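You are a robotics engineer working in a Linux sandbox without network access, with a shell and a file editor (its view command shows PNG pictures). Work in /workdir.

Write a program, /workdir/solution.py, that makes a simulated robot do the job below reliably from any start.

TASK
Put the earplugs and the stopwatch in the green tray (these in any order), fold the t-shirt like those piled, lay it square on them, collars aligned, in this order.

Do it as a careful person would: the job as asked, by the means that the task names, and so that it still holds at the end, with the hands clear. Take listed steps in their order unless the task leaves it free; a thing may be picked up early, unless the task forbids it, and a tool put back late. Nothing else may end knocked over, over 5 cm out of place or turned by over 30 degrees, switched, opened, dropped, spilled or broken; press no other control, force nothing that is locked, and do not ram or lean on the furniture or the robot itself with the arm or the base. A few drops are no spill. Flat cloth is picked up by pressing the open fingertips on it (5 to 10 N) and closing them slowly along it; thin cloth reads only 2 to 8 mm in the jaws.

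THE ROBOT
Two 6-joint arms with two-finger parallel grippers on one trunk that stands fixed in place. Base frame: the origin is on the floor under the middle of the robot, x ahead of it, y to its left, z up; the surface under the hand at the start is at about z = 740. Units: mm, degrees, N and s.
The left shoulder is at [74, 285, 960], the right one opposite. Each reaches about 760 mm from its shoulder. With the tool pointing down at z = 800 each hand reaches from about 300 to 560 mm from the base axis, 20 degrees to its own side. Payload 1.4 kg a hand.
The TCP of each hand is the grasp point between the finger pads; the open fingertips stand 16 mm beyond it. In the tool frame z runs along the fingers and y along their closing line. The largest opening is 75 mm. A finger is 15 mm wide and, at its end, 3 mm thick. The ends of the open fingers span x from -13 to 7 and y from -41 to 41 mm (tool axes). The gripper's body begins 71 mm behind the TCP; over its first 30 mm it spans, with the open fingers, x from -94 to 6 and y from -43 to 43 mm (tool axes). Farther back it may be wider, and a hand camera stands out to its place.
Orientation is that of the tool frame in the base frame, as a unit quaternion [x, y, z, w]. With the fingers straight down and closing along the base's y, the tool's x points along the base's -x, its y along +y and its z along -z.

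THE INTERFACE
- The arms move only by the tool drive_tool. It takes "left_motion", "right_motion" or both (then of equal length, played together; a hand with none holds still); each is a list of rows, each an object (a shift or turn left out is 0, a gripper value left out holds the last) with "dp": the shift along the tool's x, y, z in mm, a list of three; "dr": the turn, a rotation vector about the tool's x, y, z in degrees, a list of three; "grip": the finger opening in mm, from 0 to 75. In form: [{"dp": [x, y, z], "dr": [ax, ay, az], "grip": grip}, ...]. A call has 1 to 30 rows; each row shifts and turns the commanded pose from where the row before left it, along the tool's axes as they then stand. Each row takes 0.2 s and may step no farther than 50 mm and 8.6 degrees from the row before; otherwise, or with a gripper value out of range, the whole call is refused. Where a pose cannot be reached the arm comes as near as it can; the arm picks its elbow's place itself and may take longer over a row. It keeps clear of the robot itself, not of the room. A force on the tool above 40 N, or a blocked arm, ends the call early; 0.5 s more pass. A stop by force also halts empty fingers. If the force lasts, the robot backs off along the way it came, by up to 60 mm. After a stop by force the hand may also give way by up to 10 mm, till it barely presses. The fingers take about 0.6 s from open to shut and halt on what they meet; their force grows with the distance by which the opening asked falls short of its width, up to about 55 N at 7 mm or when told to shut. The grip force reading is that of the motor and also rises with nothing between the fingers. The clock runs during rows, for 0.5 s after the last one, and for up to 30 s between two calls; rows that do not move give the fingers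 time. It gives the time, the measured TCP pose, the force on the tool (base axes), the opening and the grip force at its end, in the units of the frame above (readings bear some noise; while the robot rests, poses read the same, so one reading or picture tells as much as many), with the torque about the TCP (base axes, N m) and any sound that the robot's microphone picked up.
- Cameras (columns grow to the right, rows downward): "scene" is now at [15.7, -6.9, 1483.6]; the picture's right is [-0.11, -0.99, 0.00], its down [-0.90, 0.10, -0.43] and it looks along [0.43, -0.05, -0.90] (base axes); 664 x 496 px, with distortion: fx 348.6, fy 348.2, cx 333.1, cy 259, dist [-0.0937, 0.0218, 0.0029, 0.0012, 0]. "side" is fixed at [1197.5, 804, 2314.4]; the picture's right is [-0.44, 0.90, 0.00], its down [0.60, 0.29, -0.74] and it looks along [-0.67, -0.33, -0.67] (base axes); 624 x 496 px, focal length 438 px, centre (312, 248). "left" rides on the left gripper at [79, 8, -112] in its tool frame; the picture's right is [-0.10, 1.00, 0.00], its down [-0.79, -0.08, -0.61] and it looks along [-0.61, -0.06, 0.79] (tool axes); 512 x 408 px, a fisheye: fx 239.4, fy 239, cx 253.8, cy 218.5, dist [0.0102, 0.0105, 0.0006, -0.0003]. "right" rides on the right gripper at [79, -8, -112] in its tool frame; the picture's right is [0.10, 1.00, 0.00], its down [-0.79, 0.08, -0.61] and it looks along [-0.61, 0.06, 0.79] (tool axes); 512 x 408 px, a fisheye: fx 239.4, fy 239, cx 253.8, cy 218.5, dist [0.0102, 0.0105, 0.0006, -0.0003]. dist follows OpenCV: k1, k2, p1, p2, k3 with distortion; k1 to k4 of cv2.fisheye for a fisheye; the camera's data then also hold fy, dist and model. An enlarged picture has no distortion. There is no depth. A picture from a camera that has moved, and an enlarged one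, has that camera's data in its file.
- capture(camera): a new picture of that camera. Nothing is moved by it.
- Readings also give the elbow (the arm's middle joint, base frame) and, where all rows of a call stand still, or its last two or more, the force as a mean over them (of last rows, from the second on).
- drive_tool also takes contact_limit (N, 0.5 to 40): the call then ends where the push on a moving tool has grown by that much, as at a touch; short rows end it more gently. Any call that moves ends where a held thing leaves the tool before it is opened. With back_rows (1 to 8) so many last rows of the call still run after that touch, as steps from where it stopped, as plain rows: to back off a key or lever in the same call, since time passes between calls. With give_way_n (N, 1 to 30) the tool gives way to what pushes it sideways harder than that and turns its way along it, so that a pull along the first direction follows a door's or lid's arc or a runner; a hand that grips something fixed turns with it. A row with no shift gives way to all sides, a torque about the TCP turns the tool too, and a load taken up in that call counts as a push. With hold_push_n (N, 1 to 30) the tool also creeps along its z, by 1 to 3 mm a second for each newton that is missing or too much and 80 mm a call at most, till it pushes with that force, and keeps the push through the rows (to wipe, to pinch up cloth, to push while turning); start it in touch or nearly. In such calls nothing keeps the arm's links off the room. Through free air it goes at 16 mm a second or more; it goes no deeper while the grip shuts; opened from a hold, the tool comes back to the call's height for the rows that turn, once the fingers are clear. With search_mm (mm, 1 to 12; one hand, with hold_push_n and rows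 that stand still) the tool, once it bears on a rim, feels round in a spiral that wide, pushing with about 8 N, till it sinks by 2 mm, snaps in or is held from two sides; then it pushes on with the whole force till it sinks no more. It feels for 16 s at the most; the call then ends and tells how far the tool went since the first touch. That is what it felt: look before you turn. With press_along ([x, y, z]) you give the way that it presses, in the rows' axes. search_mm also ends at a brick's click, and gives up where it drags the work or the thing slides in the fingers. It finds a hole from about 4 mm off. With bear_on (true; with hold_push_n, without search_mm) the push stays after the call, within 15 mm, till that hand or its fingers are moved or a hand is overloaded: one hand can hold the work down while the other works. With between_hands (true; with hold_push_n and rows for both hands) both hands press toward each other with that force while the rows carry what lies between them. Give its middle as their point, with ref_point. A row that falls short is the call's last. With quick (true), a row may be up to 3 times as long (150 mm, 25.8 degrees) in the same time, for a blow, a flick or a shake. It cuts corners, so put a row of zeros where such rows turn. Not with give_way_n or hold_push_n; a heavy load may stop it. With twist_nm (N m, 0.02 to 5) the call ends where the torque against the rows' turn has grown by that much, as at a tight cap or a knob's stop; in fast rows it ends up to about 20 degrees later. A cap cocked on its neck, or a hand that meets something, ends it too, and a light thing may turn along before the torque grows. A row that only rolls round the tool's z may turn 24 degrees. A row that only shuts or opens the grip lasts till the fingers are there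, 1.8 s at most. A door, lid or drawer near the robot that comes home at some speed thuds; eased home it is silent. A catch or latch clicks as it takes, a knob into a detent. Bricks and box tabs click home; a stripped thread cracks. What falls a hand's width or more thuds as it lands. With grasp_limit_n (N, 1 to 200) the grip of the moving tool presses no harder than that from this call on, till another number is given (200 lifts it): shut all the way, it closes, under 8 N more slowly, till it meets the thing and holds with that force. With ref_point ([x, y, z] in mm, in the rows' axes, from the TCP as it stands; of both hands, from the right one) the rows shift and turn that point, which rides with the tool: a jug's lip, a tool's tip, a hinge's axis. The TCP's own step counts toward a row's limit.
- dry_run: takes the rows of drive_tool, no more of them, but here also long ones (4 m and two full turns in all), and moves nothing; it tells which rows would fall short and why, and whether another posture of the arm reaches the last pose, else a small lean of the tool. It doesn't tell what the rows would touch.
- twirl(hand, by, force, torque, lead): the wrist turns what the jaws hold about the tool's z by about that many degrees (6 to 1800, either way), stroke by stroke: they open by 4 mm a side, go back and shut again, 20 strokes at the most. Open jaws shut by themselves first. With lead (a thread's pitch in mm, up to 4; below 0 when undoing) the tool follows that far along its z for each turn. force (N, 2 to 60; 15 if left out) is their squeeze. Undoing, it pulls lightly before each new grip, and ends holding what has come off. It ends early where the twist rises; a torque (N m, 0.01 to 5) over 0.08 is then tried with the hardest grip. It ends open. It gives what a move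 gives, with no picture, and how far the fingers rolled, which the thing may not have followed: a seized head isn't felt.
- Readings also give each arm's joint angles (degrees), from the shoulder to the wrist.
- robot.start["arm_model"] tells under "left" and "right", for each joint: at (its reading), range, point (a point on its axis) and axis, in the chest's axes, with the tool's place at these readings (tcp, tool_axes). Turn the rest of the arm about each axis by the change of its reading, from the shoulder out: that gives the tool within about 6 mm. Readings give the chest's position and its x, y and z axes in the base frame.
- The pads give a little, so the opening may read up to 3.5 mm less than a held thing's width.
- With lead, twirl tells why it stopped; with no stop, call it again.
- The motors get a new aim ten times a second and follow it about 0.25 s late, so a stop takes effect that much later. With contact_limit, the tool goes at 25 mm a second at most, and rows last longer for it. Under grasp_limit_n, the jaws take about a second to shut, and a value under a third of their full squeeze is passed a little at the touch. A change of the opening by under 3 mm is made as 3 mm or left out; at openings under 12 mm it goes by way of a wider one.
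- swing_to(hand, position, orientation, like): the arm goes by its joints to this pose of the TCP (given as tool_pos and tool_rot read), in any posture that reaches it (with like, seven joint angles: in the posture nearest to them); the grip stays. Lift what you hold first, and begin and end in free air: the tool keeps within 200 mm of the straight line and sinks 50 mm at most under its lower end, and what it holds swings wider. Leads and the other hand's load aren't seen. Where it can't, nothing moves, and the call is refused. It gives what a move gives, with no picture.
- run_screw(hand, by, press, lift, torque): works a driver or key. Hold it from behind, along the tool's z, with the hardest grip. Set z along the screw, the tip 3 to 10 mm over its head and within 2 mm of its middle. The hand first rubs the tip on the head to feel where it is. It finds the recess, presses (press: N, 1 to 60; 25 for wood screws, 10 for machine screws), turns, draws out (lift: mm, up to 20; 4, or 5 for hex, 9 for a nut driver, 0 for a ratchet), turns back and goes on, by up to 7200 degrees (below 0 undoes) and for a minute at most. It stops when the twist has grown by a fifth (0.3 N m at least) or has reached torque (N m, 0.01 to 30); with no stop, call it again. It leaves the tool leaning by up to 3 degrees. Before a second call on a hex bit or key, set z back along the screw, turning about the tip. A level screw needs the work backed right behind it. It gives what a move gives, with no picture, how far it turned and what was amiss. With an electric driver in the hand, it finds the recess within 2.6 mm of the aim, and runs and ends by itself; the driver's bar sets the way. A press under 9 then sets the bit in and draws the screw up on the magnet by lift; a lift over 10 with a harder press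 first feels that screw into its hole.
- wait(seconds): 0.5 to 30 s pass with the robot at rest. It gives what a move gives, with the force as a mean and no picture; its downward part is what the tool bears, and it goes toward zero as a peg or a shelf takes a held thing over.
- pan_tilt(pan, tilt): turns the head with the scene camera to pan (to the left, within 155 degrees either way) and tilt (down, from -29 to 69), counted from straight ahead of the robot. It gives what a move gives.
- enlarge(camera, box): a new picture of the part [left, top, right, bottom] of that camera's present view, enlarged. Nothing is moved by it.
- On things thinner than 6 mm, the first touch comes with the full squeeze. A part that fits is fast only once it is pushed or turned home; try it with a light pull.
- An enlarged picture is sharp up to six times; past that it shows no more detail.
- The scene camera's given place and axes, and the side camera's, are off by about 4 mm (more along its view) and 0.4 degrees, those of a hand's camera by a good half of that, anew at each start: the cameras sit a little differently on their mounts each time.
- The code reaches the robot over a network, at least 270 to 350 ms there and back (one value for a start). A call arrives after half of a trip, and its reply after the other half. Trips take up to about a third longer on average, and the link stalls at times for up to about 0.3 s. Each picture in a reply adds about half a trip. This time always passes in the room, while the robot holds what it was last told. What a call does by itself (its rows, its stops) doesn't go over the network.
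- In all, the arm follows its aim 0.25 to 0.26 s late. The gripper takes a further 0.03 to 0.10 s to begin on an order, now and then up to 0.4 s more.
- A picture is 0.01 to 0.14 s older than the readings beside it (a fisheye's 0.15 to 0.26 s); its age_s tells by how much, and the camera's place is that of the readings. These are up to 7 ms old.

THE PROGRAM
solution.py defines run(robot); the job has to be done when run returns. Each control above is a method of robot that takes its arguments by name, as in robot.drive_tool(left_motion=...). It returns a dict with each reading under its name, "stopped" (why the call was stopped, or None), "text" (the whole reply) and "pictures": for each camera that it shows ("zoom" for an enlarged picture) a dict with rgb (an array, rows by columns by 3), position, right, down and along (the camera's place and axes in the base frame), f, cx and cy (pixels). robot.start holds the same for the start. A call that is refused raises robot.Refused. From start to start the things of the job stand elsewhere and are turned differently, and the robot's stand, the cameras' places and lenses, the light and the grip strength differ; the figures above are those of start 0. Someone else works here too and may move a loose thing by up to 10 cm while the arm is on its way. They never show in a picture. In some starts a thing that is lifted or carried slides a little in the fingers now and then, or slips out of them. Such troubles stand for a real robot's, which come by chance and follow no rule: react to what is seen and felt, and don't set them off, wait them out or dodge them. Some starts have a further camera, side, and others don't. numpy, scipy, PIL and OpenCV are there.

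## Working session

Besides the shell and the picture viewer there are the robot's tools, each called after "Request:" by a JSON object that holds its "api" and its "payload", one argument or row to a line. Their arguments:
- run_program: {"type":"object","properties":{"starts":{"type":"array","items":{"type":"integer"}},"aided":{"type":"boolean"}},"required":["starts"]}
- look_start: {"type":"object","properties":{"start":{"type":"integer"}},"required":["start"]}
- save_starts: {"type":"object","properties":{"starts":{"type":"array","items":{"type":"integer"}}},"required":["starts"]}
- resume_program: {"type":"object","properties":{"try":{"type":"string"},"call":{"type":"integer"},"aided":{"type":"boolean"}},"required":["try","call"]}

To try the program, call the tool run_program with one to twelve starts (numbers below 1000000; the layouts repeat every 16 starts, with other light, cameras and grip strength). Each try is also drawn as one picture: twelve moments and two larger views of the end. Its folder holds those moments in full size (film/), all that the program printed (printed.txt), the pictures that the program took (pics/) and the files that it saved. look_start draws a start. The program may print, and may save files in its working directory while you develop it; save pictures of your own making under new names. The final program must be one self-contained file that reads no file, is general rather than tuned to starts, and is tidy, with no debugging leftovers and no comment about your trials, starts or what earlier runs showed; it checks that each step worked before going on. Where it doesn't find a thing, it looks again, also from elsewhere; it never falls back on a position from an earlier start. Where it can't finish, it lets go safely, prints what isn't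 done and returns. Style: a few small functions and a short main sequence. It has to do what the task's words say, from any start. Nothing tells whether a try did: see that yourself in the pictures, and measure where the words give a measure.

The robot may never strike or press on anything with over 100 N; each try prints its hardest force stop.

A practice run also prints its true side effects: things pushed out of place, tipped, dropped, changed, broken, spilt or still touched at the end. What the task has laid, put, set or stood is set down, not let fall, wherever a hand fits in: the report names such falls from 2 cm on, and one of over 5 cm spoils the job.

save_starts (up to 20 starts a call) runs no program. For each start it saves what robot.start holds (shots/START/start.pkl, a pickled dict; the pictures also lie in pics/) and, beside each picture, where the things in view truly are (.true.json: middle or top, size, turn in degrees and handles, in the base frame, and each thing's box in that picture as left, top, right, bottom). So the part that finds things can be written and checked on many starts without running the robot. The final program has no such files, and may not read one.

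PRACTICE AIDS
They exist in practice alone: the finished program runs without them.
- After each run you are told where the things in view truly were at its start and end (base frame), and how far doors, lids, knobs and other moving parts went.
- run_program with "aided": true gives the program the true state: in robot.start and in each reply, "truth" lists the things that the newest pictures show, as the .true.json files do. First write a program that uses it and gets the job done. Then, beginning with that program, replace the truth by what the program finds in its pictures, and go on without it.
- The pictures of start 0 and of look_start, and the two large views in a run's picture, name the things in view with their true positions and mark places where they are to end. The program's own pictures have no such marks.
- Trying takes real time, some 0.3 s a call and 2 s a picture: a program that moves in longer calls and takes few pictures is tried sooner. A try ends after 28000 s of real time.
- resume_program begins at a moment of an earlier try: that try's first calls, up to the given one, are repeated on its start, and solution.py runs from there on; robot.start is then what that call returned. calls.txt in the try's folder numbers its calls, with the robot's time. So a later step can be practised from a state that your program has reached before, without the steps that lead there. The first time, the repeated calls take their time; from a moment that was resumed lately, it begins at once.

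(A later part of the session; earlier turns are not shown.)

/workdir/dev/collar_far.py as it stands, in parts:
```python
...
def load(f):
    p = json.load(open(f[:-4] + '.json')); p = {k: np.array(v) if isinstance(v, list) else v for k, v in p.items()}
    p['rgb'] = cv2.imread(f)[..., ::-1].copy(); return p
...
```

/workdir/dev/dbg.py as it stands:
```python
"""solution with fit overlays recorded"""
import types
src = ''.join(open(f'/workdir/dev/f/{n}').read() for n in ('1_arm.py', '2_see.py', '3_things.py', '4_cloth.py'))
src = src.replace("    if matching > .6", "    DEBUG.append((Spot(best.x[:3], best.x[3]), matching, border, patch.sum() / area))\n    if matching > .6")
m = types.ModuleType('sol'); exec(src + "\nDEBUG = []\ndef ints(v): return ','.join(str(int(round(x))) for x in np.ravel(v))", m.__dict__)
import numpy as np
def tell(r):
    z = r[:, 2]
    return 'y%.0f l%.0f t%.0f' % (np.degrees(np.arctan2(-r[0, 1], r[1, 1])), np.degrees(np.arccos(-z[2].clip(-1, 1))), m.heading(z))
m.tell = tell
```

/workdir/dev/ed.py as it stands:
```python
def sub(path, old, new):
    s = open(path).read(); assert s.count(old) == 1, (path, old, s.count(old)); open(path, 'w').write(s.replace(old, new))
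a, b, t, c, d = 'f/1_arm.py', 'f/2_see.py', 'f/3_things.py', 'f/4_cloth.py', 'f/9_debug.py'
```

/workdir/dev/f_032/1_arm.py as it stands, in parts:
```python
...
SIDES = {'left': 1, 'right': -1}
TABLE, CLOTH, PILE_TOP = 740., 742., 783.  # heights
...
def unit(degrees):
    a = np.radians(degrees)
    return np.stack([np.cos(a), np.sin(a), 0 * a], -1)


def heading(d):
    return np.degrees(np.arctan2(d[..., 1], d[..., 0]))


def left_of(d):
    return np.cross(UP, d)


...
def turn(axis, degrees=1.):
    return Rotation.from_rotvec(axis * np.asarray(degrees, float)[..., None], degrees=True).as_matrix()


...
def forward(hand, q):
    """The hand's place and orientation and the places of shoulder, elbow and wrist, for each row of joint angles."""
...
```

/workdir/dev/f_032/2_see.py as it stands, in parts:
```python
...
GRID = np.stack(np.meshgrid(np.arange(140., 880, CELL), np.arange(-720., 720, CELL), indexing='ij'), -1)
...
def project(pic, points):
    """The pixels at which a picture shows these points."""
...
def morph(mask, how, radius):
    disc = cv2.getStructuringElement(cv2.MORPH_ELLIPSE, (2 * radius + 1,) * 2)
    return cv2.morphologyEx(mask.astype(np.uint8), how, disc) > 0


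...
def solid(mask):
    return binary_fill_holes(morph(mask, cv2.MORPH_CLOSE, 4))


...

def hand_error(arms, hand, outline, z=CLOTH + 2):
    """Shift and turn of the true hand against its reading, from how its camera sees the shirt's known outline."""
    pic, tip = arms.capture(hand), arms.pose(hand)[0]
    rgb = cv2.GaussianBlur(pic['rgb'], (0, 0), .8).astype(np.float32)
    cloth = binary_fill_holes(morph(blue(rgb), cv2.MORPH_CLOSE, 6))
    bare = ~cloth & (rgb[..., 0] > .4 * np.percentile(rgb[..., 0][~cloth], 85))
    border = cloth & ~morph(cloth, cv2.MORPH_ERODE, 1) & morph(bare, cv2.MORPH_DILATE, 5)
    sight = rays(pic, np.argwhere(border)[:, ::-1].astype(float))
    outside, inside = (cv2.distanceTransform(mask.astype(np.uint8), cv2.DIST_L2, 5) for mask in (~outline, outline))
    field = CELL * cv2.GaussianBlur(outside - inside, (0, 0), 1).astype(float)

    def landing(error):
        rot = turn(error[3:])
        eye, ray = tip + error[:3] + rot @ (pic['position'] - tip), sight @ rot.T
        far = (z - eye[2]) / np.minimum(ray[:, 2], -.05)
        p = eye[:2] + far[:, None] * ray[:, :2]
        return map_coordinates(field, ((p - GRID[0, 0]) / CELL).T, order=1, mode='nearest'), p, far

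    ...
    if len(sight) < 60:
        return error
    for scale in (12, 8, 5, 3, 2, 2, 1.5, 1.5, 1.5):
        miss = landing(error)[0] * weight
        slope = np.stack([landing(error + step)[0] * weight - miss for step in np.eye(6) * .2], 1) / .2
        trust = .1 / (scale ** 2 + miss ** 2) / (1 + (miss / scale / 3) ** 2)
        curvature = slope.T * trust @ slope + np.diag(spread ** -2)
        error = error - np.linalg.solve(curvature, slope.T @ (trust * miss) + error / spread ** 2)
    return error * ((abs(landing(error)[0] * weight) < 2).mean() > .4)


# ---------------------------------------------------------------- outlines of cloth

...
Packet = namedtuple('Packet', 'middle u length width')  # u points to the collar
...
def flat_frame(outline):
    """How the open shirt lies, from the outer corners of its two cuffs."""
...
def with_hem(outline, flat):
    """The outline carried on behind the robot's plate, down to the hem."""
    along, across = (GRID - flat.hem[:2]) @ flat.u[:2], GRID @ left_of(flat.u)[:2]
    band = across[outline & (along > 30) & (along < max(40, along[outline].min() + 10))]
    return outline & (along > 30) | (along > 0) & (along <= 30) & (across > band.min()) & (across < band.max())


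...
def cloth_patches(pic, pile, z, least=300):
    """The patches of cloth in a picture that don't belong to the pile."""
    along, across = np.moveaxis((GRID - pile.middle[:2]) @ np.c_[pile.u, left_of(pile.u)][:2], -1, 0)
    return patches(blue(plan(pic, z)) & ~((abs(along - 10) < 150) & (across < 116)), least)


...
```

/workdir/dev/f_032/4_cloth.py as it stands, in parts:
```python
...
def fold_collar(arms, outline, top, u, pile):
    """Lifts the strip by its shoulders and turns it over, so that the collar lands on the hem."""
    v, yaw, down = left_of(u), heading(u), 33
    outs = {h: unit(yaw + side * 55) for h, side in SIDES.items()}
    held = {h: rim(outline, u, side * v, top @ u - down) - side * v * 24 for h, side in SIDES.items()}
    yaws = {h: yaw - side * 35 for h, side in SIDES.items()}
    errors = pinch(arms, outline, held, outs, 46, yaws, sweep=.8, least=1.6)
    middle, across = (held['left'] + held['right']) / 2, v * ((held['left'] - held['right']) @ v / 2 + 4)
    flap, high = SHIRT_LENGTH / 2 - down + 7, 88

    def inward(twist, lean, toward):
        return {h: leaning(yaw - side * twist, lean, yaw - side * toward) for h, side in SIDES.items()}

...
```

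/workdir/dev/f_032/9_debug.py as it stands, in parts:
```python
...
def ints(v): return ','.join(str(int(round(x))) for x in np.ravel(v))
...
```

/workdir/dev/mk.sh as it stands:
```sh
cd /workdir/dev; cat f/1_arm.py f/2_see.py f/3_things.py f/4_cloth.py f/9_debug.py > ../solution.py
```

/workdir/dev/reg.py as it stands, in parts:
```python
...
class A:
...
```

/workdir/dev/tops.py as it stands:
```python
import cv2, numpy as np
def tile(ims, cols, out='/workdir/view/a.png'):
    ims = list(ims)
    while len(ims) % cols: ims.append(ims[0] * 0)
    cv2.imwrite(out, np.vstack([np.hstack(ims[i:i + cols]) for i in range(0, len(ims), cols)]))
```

```bash
cd /workdir/dev; ls; grep -l NOREG ../runs/03[12]_start*/printed.txt ../runs/029_start*/printed.txt; cat ../runs/032_start106/printed.txt; echo; cat ../runs/032_start100/printed.txt; cat col3.py
```

```text
_last.py
_t.py
allz.py
amb.py
amb2.py
amb3.py
amb4.py
an1.py
an2.py
an3.py
an4.py
an5.py
an6.py
at.py
c1.py
calib.py
calib2.py
calib3.py
calib4.py
calib5.py
calib6.py
calib7.py
calib8.py
cam.py
chk.sh
clr.py
col.py
col2.py
col3.pkl
col3.py
col4.py
collar_far.py
comp.py
core.py
core0.py
core1.py
core2.py
core3.py
core4.py
dbg.py
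e1.py
e10.py
e11.py
e12.py
e13.py
e14.py
e15.py
e16.py
e2.py
e3.py
e4.py
e5.py
e7.py
e8.py
e9.py
ed.py
errs.py
f
f_021
f_023
f_025
f_026
f_029
f_031
f_032
fake.py
fake2.py
fake3.py
fake4.py
fake5.py
fake6.py
fake7.py
fake8.py
fric.npy
fric.py
fric2.py
hands.py
kin.py
lay.py
lg.py
lib.py
mk.sh
mont.py
objs.py
ov.py
p1.py
p2.py
p3.py
peeks.py
piles.py
pshape.py
reach.py
reg.py
reg2.py
reg3.py
reg4.py
res.py
resume_lay.py
resume_t.py
scan.py
see.py
see1.py
seq.py
seq2.py
seq3.py
t1.py
table.py
tops.py
v19.py
../runs/031_start84/printed.txt
../runs/032_start100/printed.txt
../runs/032_start106/printed.txt
pile 301,-272,0,200 see 8,-7,1/47 see 2,-4,-1/47 | r stop 516,-420 64,48>0,48 gap 49.8 off 0,-1,0 put 274,321,740 off 2,1,-1 F 6
see 10,-9,-1/70 see -3,0,-1/71 | l stop 269,328 64,14>-20,14 gap 49.7 off -1,0,0 put 546,476,742 off 4,2,1 F 6
see 12,-15,-3 see -1,-3,1 | r earp 757,-208 0,58>0,58 gap 49.0 off 1,1,1 put 274,321,740 off 2,4,2 F 4
see 6,-12,2 see -1,0,-2 | l earp 269,333 4,-2>-24,-2 gap 47.4 off -4,0,-2 put 472,480,743 off 2,0,0 F 7
sleeve 4.4 sleeve 3.9 strip 680,105,206 NOREG [l0.0 r3.9] [l0.0] [l0.0] end l 0.0 strip 692,96,211 NOREG STOP close_on<pinch stopped in row 9 (right hand): the arm was blocked; the commanded pose is now the measured  | [l0.0 r2.8] [l1.8] collar 1.8 2.8 STOP fold_collar<fold_in_half stopped in row 8 (left hand): the held thing left the tool; the commanded pose is now the   | end l 0.0 near 3.0 5.5 strip 671,66,209 [l0.0 r3.4] [l0.0] collar 3.2 3.4 end l 1.6 
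packet 398,113,176,249,241 _round 5.5 
packet 347,155,-3,239,244 pile 301,-272,0,200  9.0 8.9 -2,11,2 0,7,-4 
packet 305,-280,3,237,206 
pile 303,-369,5,203 see 2,-5,-3 see 2,-2,-1 | r earp 568,-484 0,26>0,26 gap 48.4 off 1,0,2 put 275,215,740 off 2,1,1 F 6
see -2,-11,0 see -1,0,0 | l earp 266,236 4,-2>-12,-2 gap 48.4 off -3,1,1 put 466,372,743 off 0,-1,-1 F 7
see -1,-13,-9/-84 see 3,-1,2/-83 | r stop 543,-399 -72,24>0,24 gap 49.9 off -1,0,0 put 276,215,740 off -4,-3,-2 F 7
see 4,-9,-3/67 see -1,2,0/66 | l stop 261,222 88,8>-8,8 gap 49.5 off 1,0,0 put 542,369,743 off -1,0,-2 F 8
sleeve 3.5 sleeve 2.9 strip 677,-6,200 collar 3.3 3.7 
packet 432,-27,180,236,221 NOREG STOP close_on<pinch stopped in row 4 (left hand): the force on the tool passed its limit at 40 N (the readings  | _round 4.2 
packet 352,12,-8,233,219 pile 303,-369,5,203  8.6 9.0 -5,5,3 4,9,-6 
packet 305,-383,4,228,220 """collar pinches: hand error, attitude and result"""
import sys, glob, json, re, pickle, cv2, numpy as np, io, contextlib
from multiprocessing import Pool
from dbg import m
from collar_far import load
from reg import A
def items(d):
    L = json.load(open(d + '/log.json')); txt = open(d + '/printed.txt').read()
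    est = [float(x) for x in re.findall(r'pile (\S+)', txt)[0].split(',')]
    pile = m.Packet(np.array([*est[:2], 783]), m.unit(est[2]), 243.5, est[3]); fs = sorted(glob.glob(d + '/pics/*.png'))
    for i, e in enumerate(L):
        if not e['tag'].startswith('travel<pinch'): continue
        h = e['h']; tip, rot, _ = m.forward(h, np.array(e['q']))
        if tip[0][0] < 590 or abs(tip[0][2] - 835) > 25: continue
        kind = next((x['tag'] for x in L[i:] if x['tag'].split('<')[0] in ('fold_sleeve', 'fold_corner', 'fold_collar', 'draw_near', 'swing_round', 'carry')), 'fold_collar').split('<')[0]
        if kind not in ('fold_collar',): continue
        want = tip[0] + rot[0] @ (np.array([79, 8 * m.SIDES[h], -112]) - m.TIP)
        f = min((f for f in fs if f.endswith(h + '.png')), key=lambda f: np.linalg.norm(json.load(open(f[:-4] + '.json'))['position'] - want))
        zs = [z for z in fs[:fs.index(f)] if 'zoom' in z and 560 < json.load(open(z[:-4] + '.json'))['f'] < 620 and abs(json.load(open(z[:-4] + '.json'))['right'][0]) < .05]
        outline = m.solid(m.cloth_patches(load(zs[-1]), pile, 744, 20000)[0])
        nxt = [x for x in L[i + 1:i + 16] if x['h'] == h and x['tag'].startswith('close_on')]
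        k = next(j for j, x in enumerate(nxt) if x['gap'] < 20)
        with contextlib.redirect_stdout(io.StringIO()): err = m.hand_error(A(load(f), (tip[0], rot[0])), h, outline, 744)
        yield dict(d=d[14:], h=h, f=f, err=err, pressed=nxt[k - 1], shut=nxt[k], above=e, outline=outline)
def one(d):
    try: return list(items(d))
    except Exception as x: print(d, x); return []
if __name__ == '__main__':
    R = sum(Pool().map(one, sorted(sum([glob.glob(f'/workdir/runs/{r}_start*') for r in sys.argv[1:]], []))), [])
    pickle.dump(R, open('col3.pkl', 'wb'))
```

```bash
cd /workdir/dev; cat dbg.py reg.py | head -60; cat > n1.py <<'E'
import pickle, numpy as np, cv2
from dbg import m
from collar_far import load
R = pickle.load(open('col3.pkl','rb'))
bad=[r for r in R if not r['err'].any()]
print(len(R), [(r['d'], r['h'], r['f'][-16:]) for r in bad])
E
python n1.py
```

```text
"""solution with fit overlays recorded"""
import types
src = ''.join(open(f'/workdir/dev/f/{n}').read() for n in ('1_arm.py', '2_see.py', '3_things.py', '4_cloth.py'))
src = src.replace("    if matching > .6", "    DEBUG.append((Spot(best.x[:3], best.x[3]), matching, border, patch.sum() / area))\n    if matching > .6")
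m = types.ModuleType('sol'); exec(src + "\nDEBUG = []\ndef ints(v): return ','.join(str(int(round(x))) for x in np.ravel(v))", m.__dict__)
import numpy as np
def tell(r):
    z = r[:, 2]
    return 'y%.0f l%.0f t%.0f' % (np.degrees(np.arctan2(-r[0, 1], r[1, 1])), np.degrees(np.arccos(-z[2].clip(-1, 1))), m.heading(z))
m.tell = tell
"""overlay of the pile model (red: as read, green: after the fit) on the hand pictures over the pile: RUN:START ..."""
import sys, glob, json, re, cv2, numpy as np
from dbg import m
from collar_far import load
from tops import tile
class A:
    def __init__(s, pic, pose): s.pic, s.p = pic, pose
    def capture(s, h): return s.pic
    def pose(s, h): return s.p
def cases(arg):
    run, s = arg.split(':'); d = f'/workdir/runs/{run}_start{s}'
    L = [e for e in json.load(open(d + '/log.json')) if 'errors_over' in e['tag']][-2:]
    est = [float(x) for x in re.findall(r'pile (\S+)', open(d + '/printed.txt').read())[-1].split(',')]
    pile = m.Packet(np.array([*est[:2], 783]), m.unit(est[2]), 243.5, est[3])
    for e in L:
        tip, rot, _ = m.forward(e['h'], np.array(e['q']))
        want = tip[0] + rot[0] @ (np.array([79, 8 * m.SIDES[e['h']], -112]) - m.TIP)
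        f = min(glob.glob(d + f'/pics/*_{e["h"]}.png'), key=lambda f: np.linalg.norm(json.load(open(f[:-4] + '.json'))['position'] - want))
        yield s, e['h'], pile, A(load(f), (tip[0], rot[0]))
if __name__ == '__main__':
    ims = []
    for arg in sys.argv[1:]:
        for s, h, pile, a in cases(arg):
            along, across = m.grid_from(pile); top = (abs(along) < pile.length / 2 - 6) & (abs(across) < 101 + along / 25)
            e = m.hand_error(a, h, top, 771); P = np.insert(m.GRID[top & ~m.morph(top, cv2.MORPH_ERODE, 1)], 2, 771, 1)
            im = a.pic['rgb'][..., ::-1].copy(); tip = a.p[0]
            for Q, col in ((P, (0, 0, 255)), ((P - tip - e[:3]) @ m.turn(e[3:]) + tip, (0, 255, 0))):
                for x in m.project(a.pic, Q)[::2]: cv2.circle(im, tuple(int(v) for v in x), 0, col, -1)
            cv2.putText(im, f'{s} {h} {m.ints(e)}', (3, 400), 0, .6, (0, 255, 255), 2); ims.append(im)
    tile(ims, 2 if len(ims) <= 4 else 4)
98 [('026_start55', 'right', 'cs/152_right.png'), ('032_start106', 'left', 'ics/153_left.png'), ('032_start106', 'left', 'ics/177_left.png')]
```

```bash
cd /workdir/dev; cat tops.py | head -30; cat > n1.py <<'E'
import pickle, numpy as np, cv2
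from dbg import m
from collar_far import load
from tops import tile
from reg import A
R = pickle.load(open('col3.pkl','rb'))
bad=[r for r in R if not r['err'].any()]
import inspect
src = open('f/2_see.py').read()
fn = src[src.index('def hand_error'):src.index('# ---------------------------------------------------------------- outlines')]
fn = fn.replace("return error * ((abs(landing(error)[0] * weight) < 2).mean() > .4)", "return error, (abs(landing(error)[0] * weight) < 2).mean(), np.argwhere(border)[keep]").replace('def hand_error','def he')
exec(fn, m.__dict__)
ims=[]
for r in bad + [x for x in R if x['d']=='032_start106' and x['err'].any()][-2:]:
    tip, rot, _ = m.forward(r['h'], np.array(r['above']['q'])); a=A(load(r['f']),(tip[0],rot[0]))
    e, share, px = m.he(a, r['h'], r['outline'], 744); print(r['d'], r['h'], e.round(1), share)
    top=r['outline']; P = np.insert(m.GRID[top & ~m.morph(top, cv2.MORPH_ERODE, 1)], 2, 744, 1)
    im = a.pic['rgb'][..., ::-1].copy(); tip = a.p[0]
    for y,x in px: im[y,x]=(0,255,255)
    for Q, col in ((P, (0, 0, 255)), ((P - tip - e[:3]) @ m.turn(e[3:]) + tip, (0, 255, 0))):
        for x in m.project(a.pic, Q)[::2]: cv2.circle(im, tuple(int(v) for v in x), 0, col, -1)
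    cv2.putText(im, f'{r["d"]} {m.ints(e)}', (3, 400), 0, .6, (0, 255, 255), 2); ims.append(im)
tile(ims,3)
E
python n1.py
```

```text
import cv2, numpy as np
def tile(ims, cols, out='/workdir/view/a.png'):
    ims = list(ims)
    while len(ims) % cols: ims.append(ims[0] * 0)
    cv2.imwrite(out, np.vstack([np.hstack(ims[i:i + cols]) for i in range(0, len(ims), cols)]))
026_start55 right [ 2.3 -1.1 -1.3  2.7  1.1 -3.2] 0.20087336244541484
032_start106 left [-1.1  3.  -3.   1.8  0.8  0.7] 0.3488372093023256
032_start106 left [ 0.9 -0.1 -2.   3.   0.8  1.2] 0.3924050632911392
032_start106 left [-0.5 -3.6 -2.1  4.2 -2.   0.1] 0.48066298342541436
032_start106 right [-2.1 11.6 -4.  -1.4 -3.8  1.6] 0.6920415224913494
```

View /workdir/view/a.png

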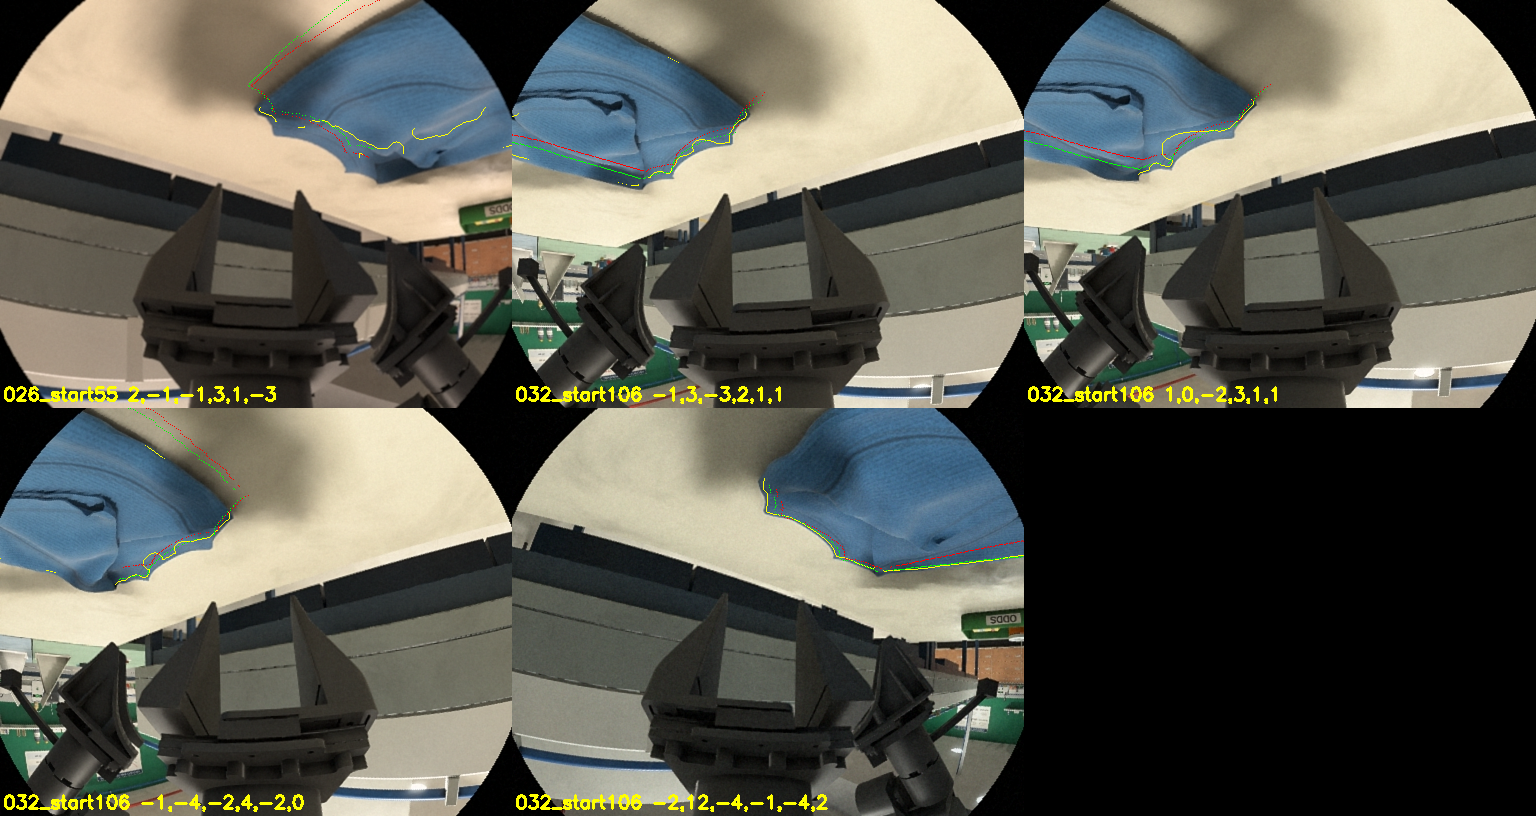

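```bash
cd /workdir/dev; cat > n2.py <<'E'
"""all pinch registrations, for several thresholds"""
import sys, glob, json, re, pickle, cv2, numpy as np
from multiprocessing import Pool
from dbg import m
from collar_far import load
from reg import A
src = open('f/2_see.py').read()
fn = src[src.index('def hand_error'):src.index('# ---------------------------------------------------------------- outlines')]
fn = fn.replace("return error * ((abs(landing(error)[0] * weight) < 2).mean() > .4)", "return error, (abs(landing(error)[0] * weight) < 2).mean(), np.argwhere(border)[keep]").replace('def hand_error(arms, hand, outline, z=CLOTH + 2)','def he(arms, hand, outline, z, blue)').replace("        return error\n", "        return error, 0, []\n")
exec(fn, m.__dict__)
def mk(th):
    def blue(rgb):
        r, g, b = np.moveaxis(rgb, -1, 0)
        mask = ((b - r) / (b + r + 12) > th) & (b > g)
        return cv2.morphologyEx(mask.astype(np.uint8), cv2.MORPH_OPEN, np.ones((3, 3))) > 0
    return blue
THS = (.2, .15, .1, .05)
def items(d):
    L = json.load(open(d + '/log.json')); txt = open(d + '/printed.txt').read()
    est = [float(x) for x in re.findall(r'pile (\S+)', txt)[0].split(',')]
    pile = m.Packet(np.array([*est[:2], 783]), m.unit(est[2]), 243.5, est[3]); fs = sorted(glob.glob(d + '/pics/*.png'))
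    for i, e in enumerate(L):
        if not e['tag'].startswith('travel<pinch'): continue
        h = e['h']; tip, rot, _ = m.forward(h, np.array(e['q']))
        kind = next((x['tag'] for x in L[i:] if x['tag'].split('<')[0] in ('fold_sleeve', 'fold_corner', 'fold_collar', 'draw_near', 'swing_round', 'carry')), 'fold_collar').split('<')[0]
        want = tip[0] + rot[0] @ (np.array([79, 8 * m.SIDES[h], -112]) - m.TIP)
        f = min((f for f in fs if f.endswith(h + '.png')), key=lambda f: np.linalg.norm(json.load(open(f[:-4] + '.json'))['position'] - want))
        zs = [z for z in fs[:fs.index(f)] if 'zoom' in z and 560 < json.load(open(z[:-4] + '.json'))['f'] < 620 and abs(json.load(open(z[:-4] + '.json'))['right'][0]) < .05]
        z = 753 if kind in ('swing_round', 'carry') else 744
        outline = m.solid(m.cloth_patches(load(zs[-1]), pile, z, 20000)[0])
        if kind in ('fold_sleeve', 'fold_corner'): outline = m.with_hem(outline, m.flat_frame(outline)) if h == 'left' and kind == 'fold_sleeve' else outline
        a = A(load(f), (tip[0], rot[0]))
        yield dict(d=d[14:], h=h, f=f, kind=kind, z=z, pose=a.p, outline=np.packbits(outline), res=[m.he(a, h, outline, z, mk(th)) for th in THS])
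def one(d):
    try: return list(items(d))
    except Exception as x: print(d, repr(x)); return []
if __name__ == '__main__':
    R = sum(Pool().map(one, sorted(sum([glob.glob(f'/workdir/runs/{r}_start*') for r in sys.argv[1:]], []))), [])
    pickle.dump(R, open('n2.pkl', 'wb'))
    for kind in ('draw_near', 'fold_sleeve', 'fold_corner', 'fold_collar', 'swing_round', 'carry'):
        for h in m.SIDES:
            S = [r for r in R if r['kind'] == kind and r['h'] == h]
            if not S: continue
            print(kind, h, len(S))
            for j, th in enumerate(THS):
                sh = np.array([r['res'][j][1] for r in S]); E = np.array([r['res'][j][0] for r in S])
                print('   ', th, 'share min/10/50', np.percentile(sh, [0, 10, 50]).round(2), 'n', int(np.median([len(r['res'][j][2]) for r in S])), 'mean', E.mean(0).round(1), 'sd', E.std(0).round(1))
E
time python n2.py 026 029 031 032
```

```text
draw_near left 16
    0.2 share min/10/50 [0.74 0.77 0.89] n 482 mean [ 3.7  1.7  2.3  1.3 -1.1 -1.5] sd [5.1 9.2 2.2 2.4 2.9 1.2]
    0.15 share min/10/50 [0.63 0.71 0.85] n 501 mean [ 4.2  0.7  1.7  1.6 -1.1 -1.5] sd [5.  9.3 2.1 2.3 2.8 1.2]
    0.1 share min/10/50 [0.54 0.65 0.81] n 550 mean [ 4.2  0.9  1.6  2.2 -1.3 -1.4] sd [5.1 7.6 2.2 2.  2.6 1.3]
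    0.05 share min/10/50 [0.56 0.62 0.77] n 579 mean [ 4.9 -0.2  1.   2.6 -1.2 -1.4] sd [5.2 8.  2.4 1.9 2.6 1.3]
draw_near right 16
    0.2 share min/10/50 [0.79 0.84 0.93] n 549 mean [ 1.9 -0.7 -2.6 -0.4 -2.7  0.8] sd [4.3 6.7 1.6 1.8 1.8 2.5]
    0.15 share min/10/50 [0.8  0.82 0.87] n 571 mean [ 2.2  0.4 -2.7 -0.7 -2.7  0.8] sd [4.4 6.9 2.  1.7 1.9 2.6]
    0.1 share min/10/50 [0.7  0.79 0.85] n 628 mean [ 2.7  1.2 -3.4 -0.9 -2.7  0.8] sd [4.3 6.9 2.5 1.7 1.9 2.6]
    0.05 share min/10/50 [0.7  0.75 0.82] n 657 mean [ 3.4  2.1 -4.1 -1.1 -2.6  0.8] sd [4.3 6.7 2.7 1.8 1.9 2.6]
fold_sleeve left 47
    0.2 share min/10/50 [0.93 0.97 0.99] n 425 mean [-1.3  1.1  3.3 -0.2  0.4 -0.2] sd [4.7 6.5 3.2 1.1 2.5 1.8]
    0.15 share min/10/50 [0.93 0.97 0.99] n 426 mean [-0.2  0.9  2.6 -0.3  0.8 -0.3] sd [4.7 6.5 3.2 1.1 2.5 1.8]
    0.1 share min/10/50 [0.9  0.97 1.  ] n 426 mean [ 1.   0.9  1.9 -0.4  1.2 -0.3] sd [4.7 6.5 3.2 1.1 2.5 1.8]
    0.05 share min/10/50 [0.63 0.94 0.98] n 431 mean [ 2.2  0.7  1.2 -0.6  1.7 -0.3] sd [4.4 6.5 3.2 1.1 2.4 1.8]
fold_sleeve right 47
    0.2 share min/10/50 [0.87 0.97 0.99] n 461 mean [-1.5  3.4  4.2 -0.3  1.1  0.9] sd [4.6 6.  3.7 1.5 2.6 1.7]
    0.15 share min/10/50 [0.97 0.98 0.99] n 462 mean [-0.4  3.6  3.6 -0.3  1.5  0.9] sd [4.5 5.9 3.7 1.5 2.6 1.7]
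    0.1 share min/10/50 [0.97 0.98 1.  ] n 462 mean [ 0.7  3.7  2.9 -0.2  1.9  1. ] sd [4.4 5.9 3.7 1.4 2.6 1.7]
    0.05 share min/10/50 [0.97 0.98 0.99] n 462 mean [ 2.1  3.8  2.2 -0.1  2.4  1. ] sd [4.4 5.9 3.8 1.4 2.7 1.7]
fold_corner left 2
    0.2 share min/10/50 [0.77 0.79 0.88] n 568 mean [ 3.8 -4.9  7.2 -0.7  0.1 -0.8] sd [6.2 7.1 0.9 0.6 2.7 0.5]
    0.15 share min/10/50 [0.76 0.78 0.87] n 575 mean [ 4.2 -5.6  6.5 -0.6  0.2 -0.7] sd [6.  7.2 0.9 0.6 2.7 0.5]
    0.1 share min/10/50 [0.69 0.72 0.84] n 596 mean [ 4.6 -6.4  5.9 -0.5  0.2 -0.7] sd [5.8 7.4 0.8 0.5 2.7 0.5]
    0.05 share min/10/50 [0.61 0.63 0.71] n 683 mean [ 5.2 -7.5  5.  -0.3  0.3 -0.6] sd [5.5 7.8 1.  0.5 2.6 0.6]
fold_collar left 49
    0.2 share min/10/50 [0.35 0.5  0.77] n 282 mean [-1.7 -2.  -0.3  2.7 -1.5  1.2] sd [3.4 6.3 4.7 1.5 2.7 1.4]
    0.15 share min/10/50 [0.53 0.7  0.77] n 289 mean [-2.2 -1.  -0.7  2.7 -1.5  1. ] sd [3.4 6.9 5.1 1.4 2.8 1.3]
    0.1 share min/10/50 [0.52 0.69 0.78] n 294 mean [-2.7 -0.7 -1.   2.6 -1.5  1. ] sd [3.5 7.6 5.2 1.4 2.8 1.2]
    0.05 share min/10/50 [0.52 0.69 0.78] n 300 mean [-3.1 -0.9 -1.3  2.7 -1.5  1. ] sd [3.7 7.8 5.3 1.4 2.7 1.3]
fold_collar right 49
    0.2 share min/10/50 [0.2  0.65 0.77] n 300 mean [-0.   4.3 -4.7 -1.4 -1.  -0.3] sd [4.1 6.8 3.6 1.8 2.2 1.4]
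    0.15 share min/10/50 [0.57 0.67 0.8 ] n 304 mean [-0.5  4.3 -5.2 -1.6 -1.  -0.1] sd [4.1 7.2 3.8 1.7 2.3 1.3]
    0.1 share min/10/50 [0.55 0.66 0.81] n 311 mean [-0.7  4.9 -5.7 -1.7 -1.1 -0.1] sd [4.1 7.2 3.7 1.6 2.3 1.3]
    0.05 share min/10/50 [0.45 0.66 0.82] n 314 mean [-1.   5.7 -6.1 -1.8 -1.1 -0.1] sd [4.2 7.4 3.9 1.6 2.3 1.3]
swing_round left 47
    0.2 share min/10/50 [0.31 0.42 0.57] n 437 mean [ 1.6 -0.2 -3.2  3.6  1.  -0.5] sd [5.5 6.8 5.1 2.2 1.6 1.9]
    0.15 share min/10/50 [0.37 0.48 0.59] n 448 mean [ 0.9 -0.3 -3.8  3.6  1.  -0.6] sd [5.5 7.1 5.1 2.1 1.7 1.9]
    0.1 share min/10/50 [0.41 0.5  0.6 ] n 438 mean [ 0.4 -0.2 -4.2  3.6  0.9 -0.6] sd [5.5 7.5 5.  2.  1.8 1.9]
    0.05 share min/10/50 [0.29 0.49 0.59] n 408 mean [-0.2 -0.3 -4.7  3.4  0.8 -0.6] sd [5.3 7.5 5.2 2.1 1.8 1.9]
carry left 47
    0.2 share min/10/50 [0.55 0.66 0.74] n 493 mean [-0.8  1.7  0.9  1.8 -1.8 -0. ] sd [5.4 8.2 4.4 2.3 2.4 2. ]
    0.15 share min/10/50 [0.6  0.67 0.75] n 498 mean [-0.9  1.2 -0.1  1.9 -1.8  0. ] sd [5.4 8.1 4.3 2.3 2.4 2. ]
    0.1 share min/10/50 [0.62 0.69 0.75] n 500 mean [-1.   0.8 -0.9  2.  -1.8  0. ] sd [5.5 8.3 4.3 2.3 2.4 2.1]
    0.05 share min/10/50 [0.45 0.66 0.75] n 501 mean [-1.   0.4 -2.   2.1 -1.8  0.1] sd [5.6 8.3 4.3 2.3 2.4 2.1]
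carry right 47
    0.2 share min/10/50 [0.49 0.65 0.75] n 573 mean [ 1.9  0.  -2.  -2.4 -1.2  1.2] sd [5.3 6.4 3.4 1.6 2.9 1.9]
    0.15 share min/10/50 [0.54 0.65 0.76] n 582 mean [ 2.   0.6 -2.7 -2.5 -1.2  1.2] sd [5.2 6.4 3.3 1.6 2.8 1.9]
    0.1 share min/10/50 [0.54 0.66 0.76] n 591 mean [ 2.2  1.1 -3.5 -2.6 -1.1  1.2] sd [5.2 6.4 3.2 1.6 2.8 2. ]
    0.05 share min/10/50 [0.55 0.67 0.75] n 602 mean [ 2.3  1.6 -4.4 -2.6 -1.1  1.3] sd [5.1 6.4 3.3 1.6 2.8 2. ]
real	1m12.018s
user	2m6.558s
sys	0m8.357s
```

```bash
cd /workdir/dev; python - <<'E'
from ed import *
sub(b, "def blue(rgb):\n    r, g, b = np.moveaxis(rgb, -1, 0)\n    mask = ((b - r) / (b + r + 12) > .2) & (b > g)", "def blue(rgb, least=.2):\n    r, g, b = np.moveaxis(rgb, -1, 0)\n    mask = ((b - r) / (b + r + 12) > least) & (b > g)")
sub(b, "morph(blue(rgb), cv2.MORPH_CLOSE, 6))", "morph(blue(rgb, .15), cv2.MORPH_CLOSE, 6))  # cloth looks paler from a low angle")
sub(b, "< 2).mean() > .4)", "< 2).mean() > .3)")
sub(c, "v, yaw, down = left_of(u), heading(u), 33", "v, yaw, down = left_of(u), heading(u), 35")
sub(c, "top @ u - down) - side * v * 24 for", "top @ u - down) - side * v * 27 for")
E
sh mk.sh; cp -r f f_033; awk 'length>120' f/[1-4]*.py; timeout 500 python fake8.py 10 7 2>&1 | tail -8
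```

```text
[drop -15 tilt 1] see 0,0,0 see 0,0,0 | l earp 271,202 0,0>-12,0 gap 48 off 0,0,0 put 465,371,740 off -1,0,-12 F 0
[drop -12 tilt 0] see -4,0,2/-0 see 1,0,-1/-0 | r stop 697,-322 0,44>0,44 gap 48 off 0,0,0 put 274,209,740 off -4,-9,-19 F 0
[drop -19 tilt 2] see 1,2,3/69 see 0,0,-1/69 | l stop 271,202 -88,8>-8,8 gap 48 off 0,0,0 put 541,370,741 off -3,0,-13 F 0
[drop -14 tilt 1] sleeve 4 sleeve 4 strip 683,-12,205 collar 4 4 
packet 414,-51,179,233,211 _round 4 
packet 335,-11,-12,232,210 pile 306,-374,10,200 [l4 r4] [l4 r4] [l4 r4] [l4 r4]  4 4 0,0,1 0,0,0 
packet 305,-384,11,229,199 
T 308 cpu 38 apart 36 {'jar': array([-41.,   0.,   0.]), 'sw': array([35., -0.,  0.])}
```

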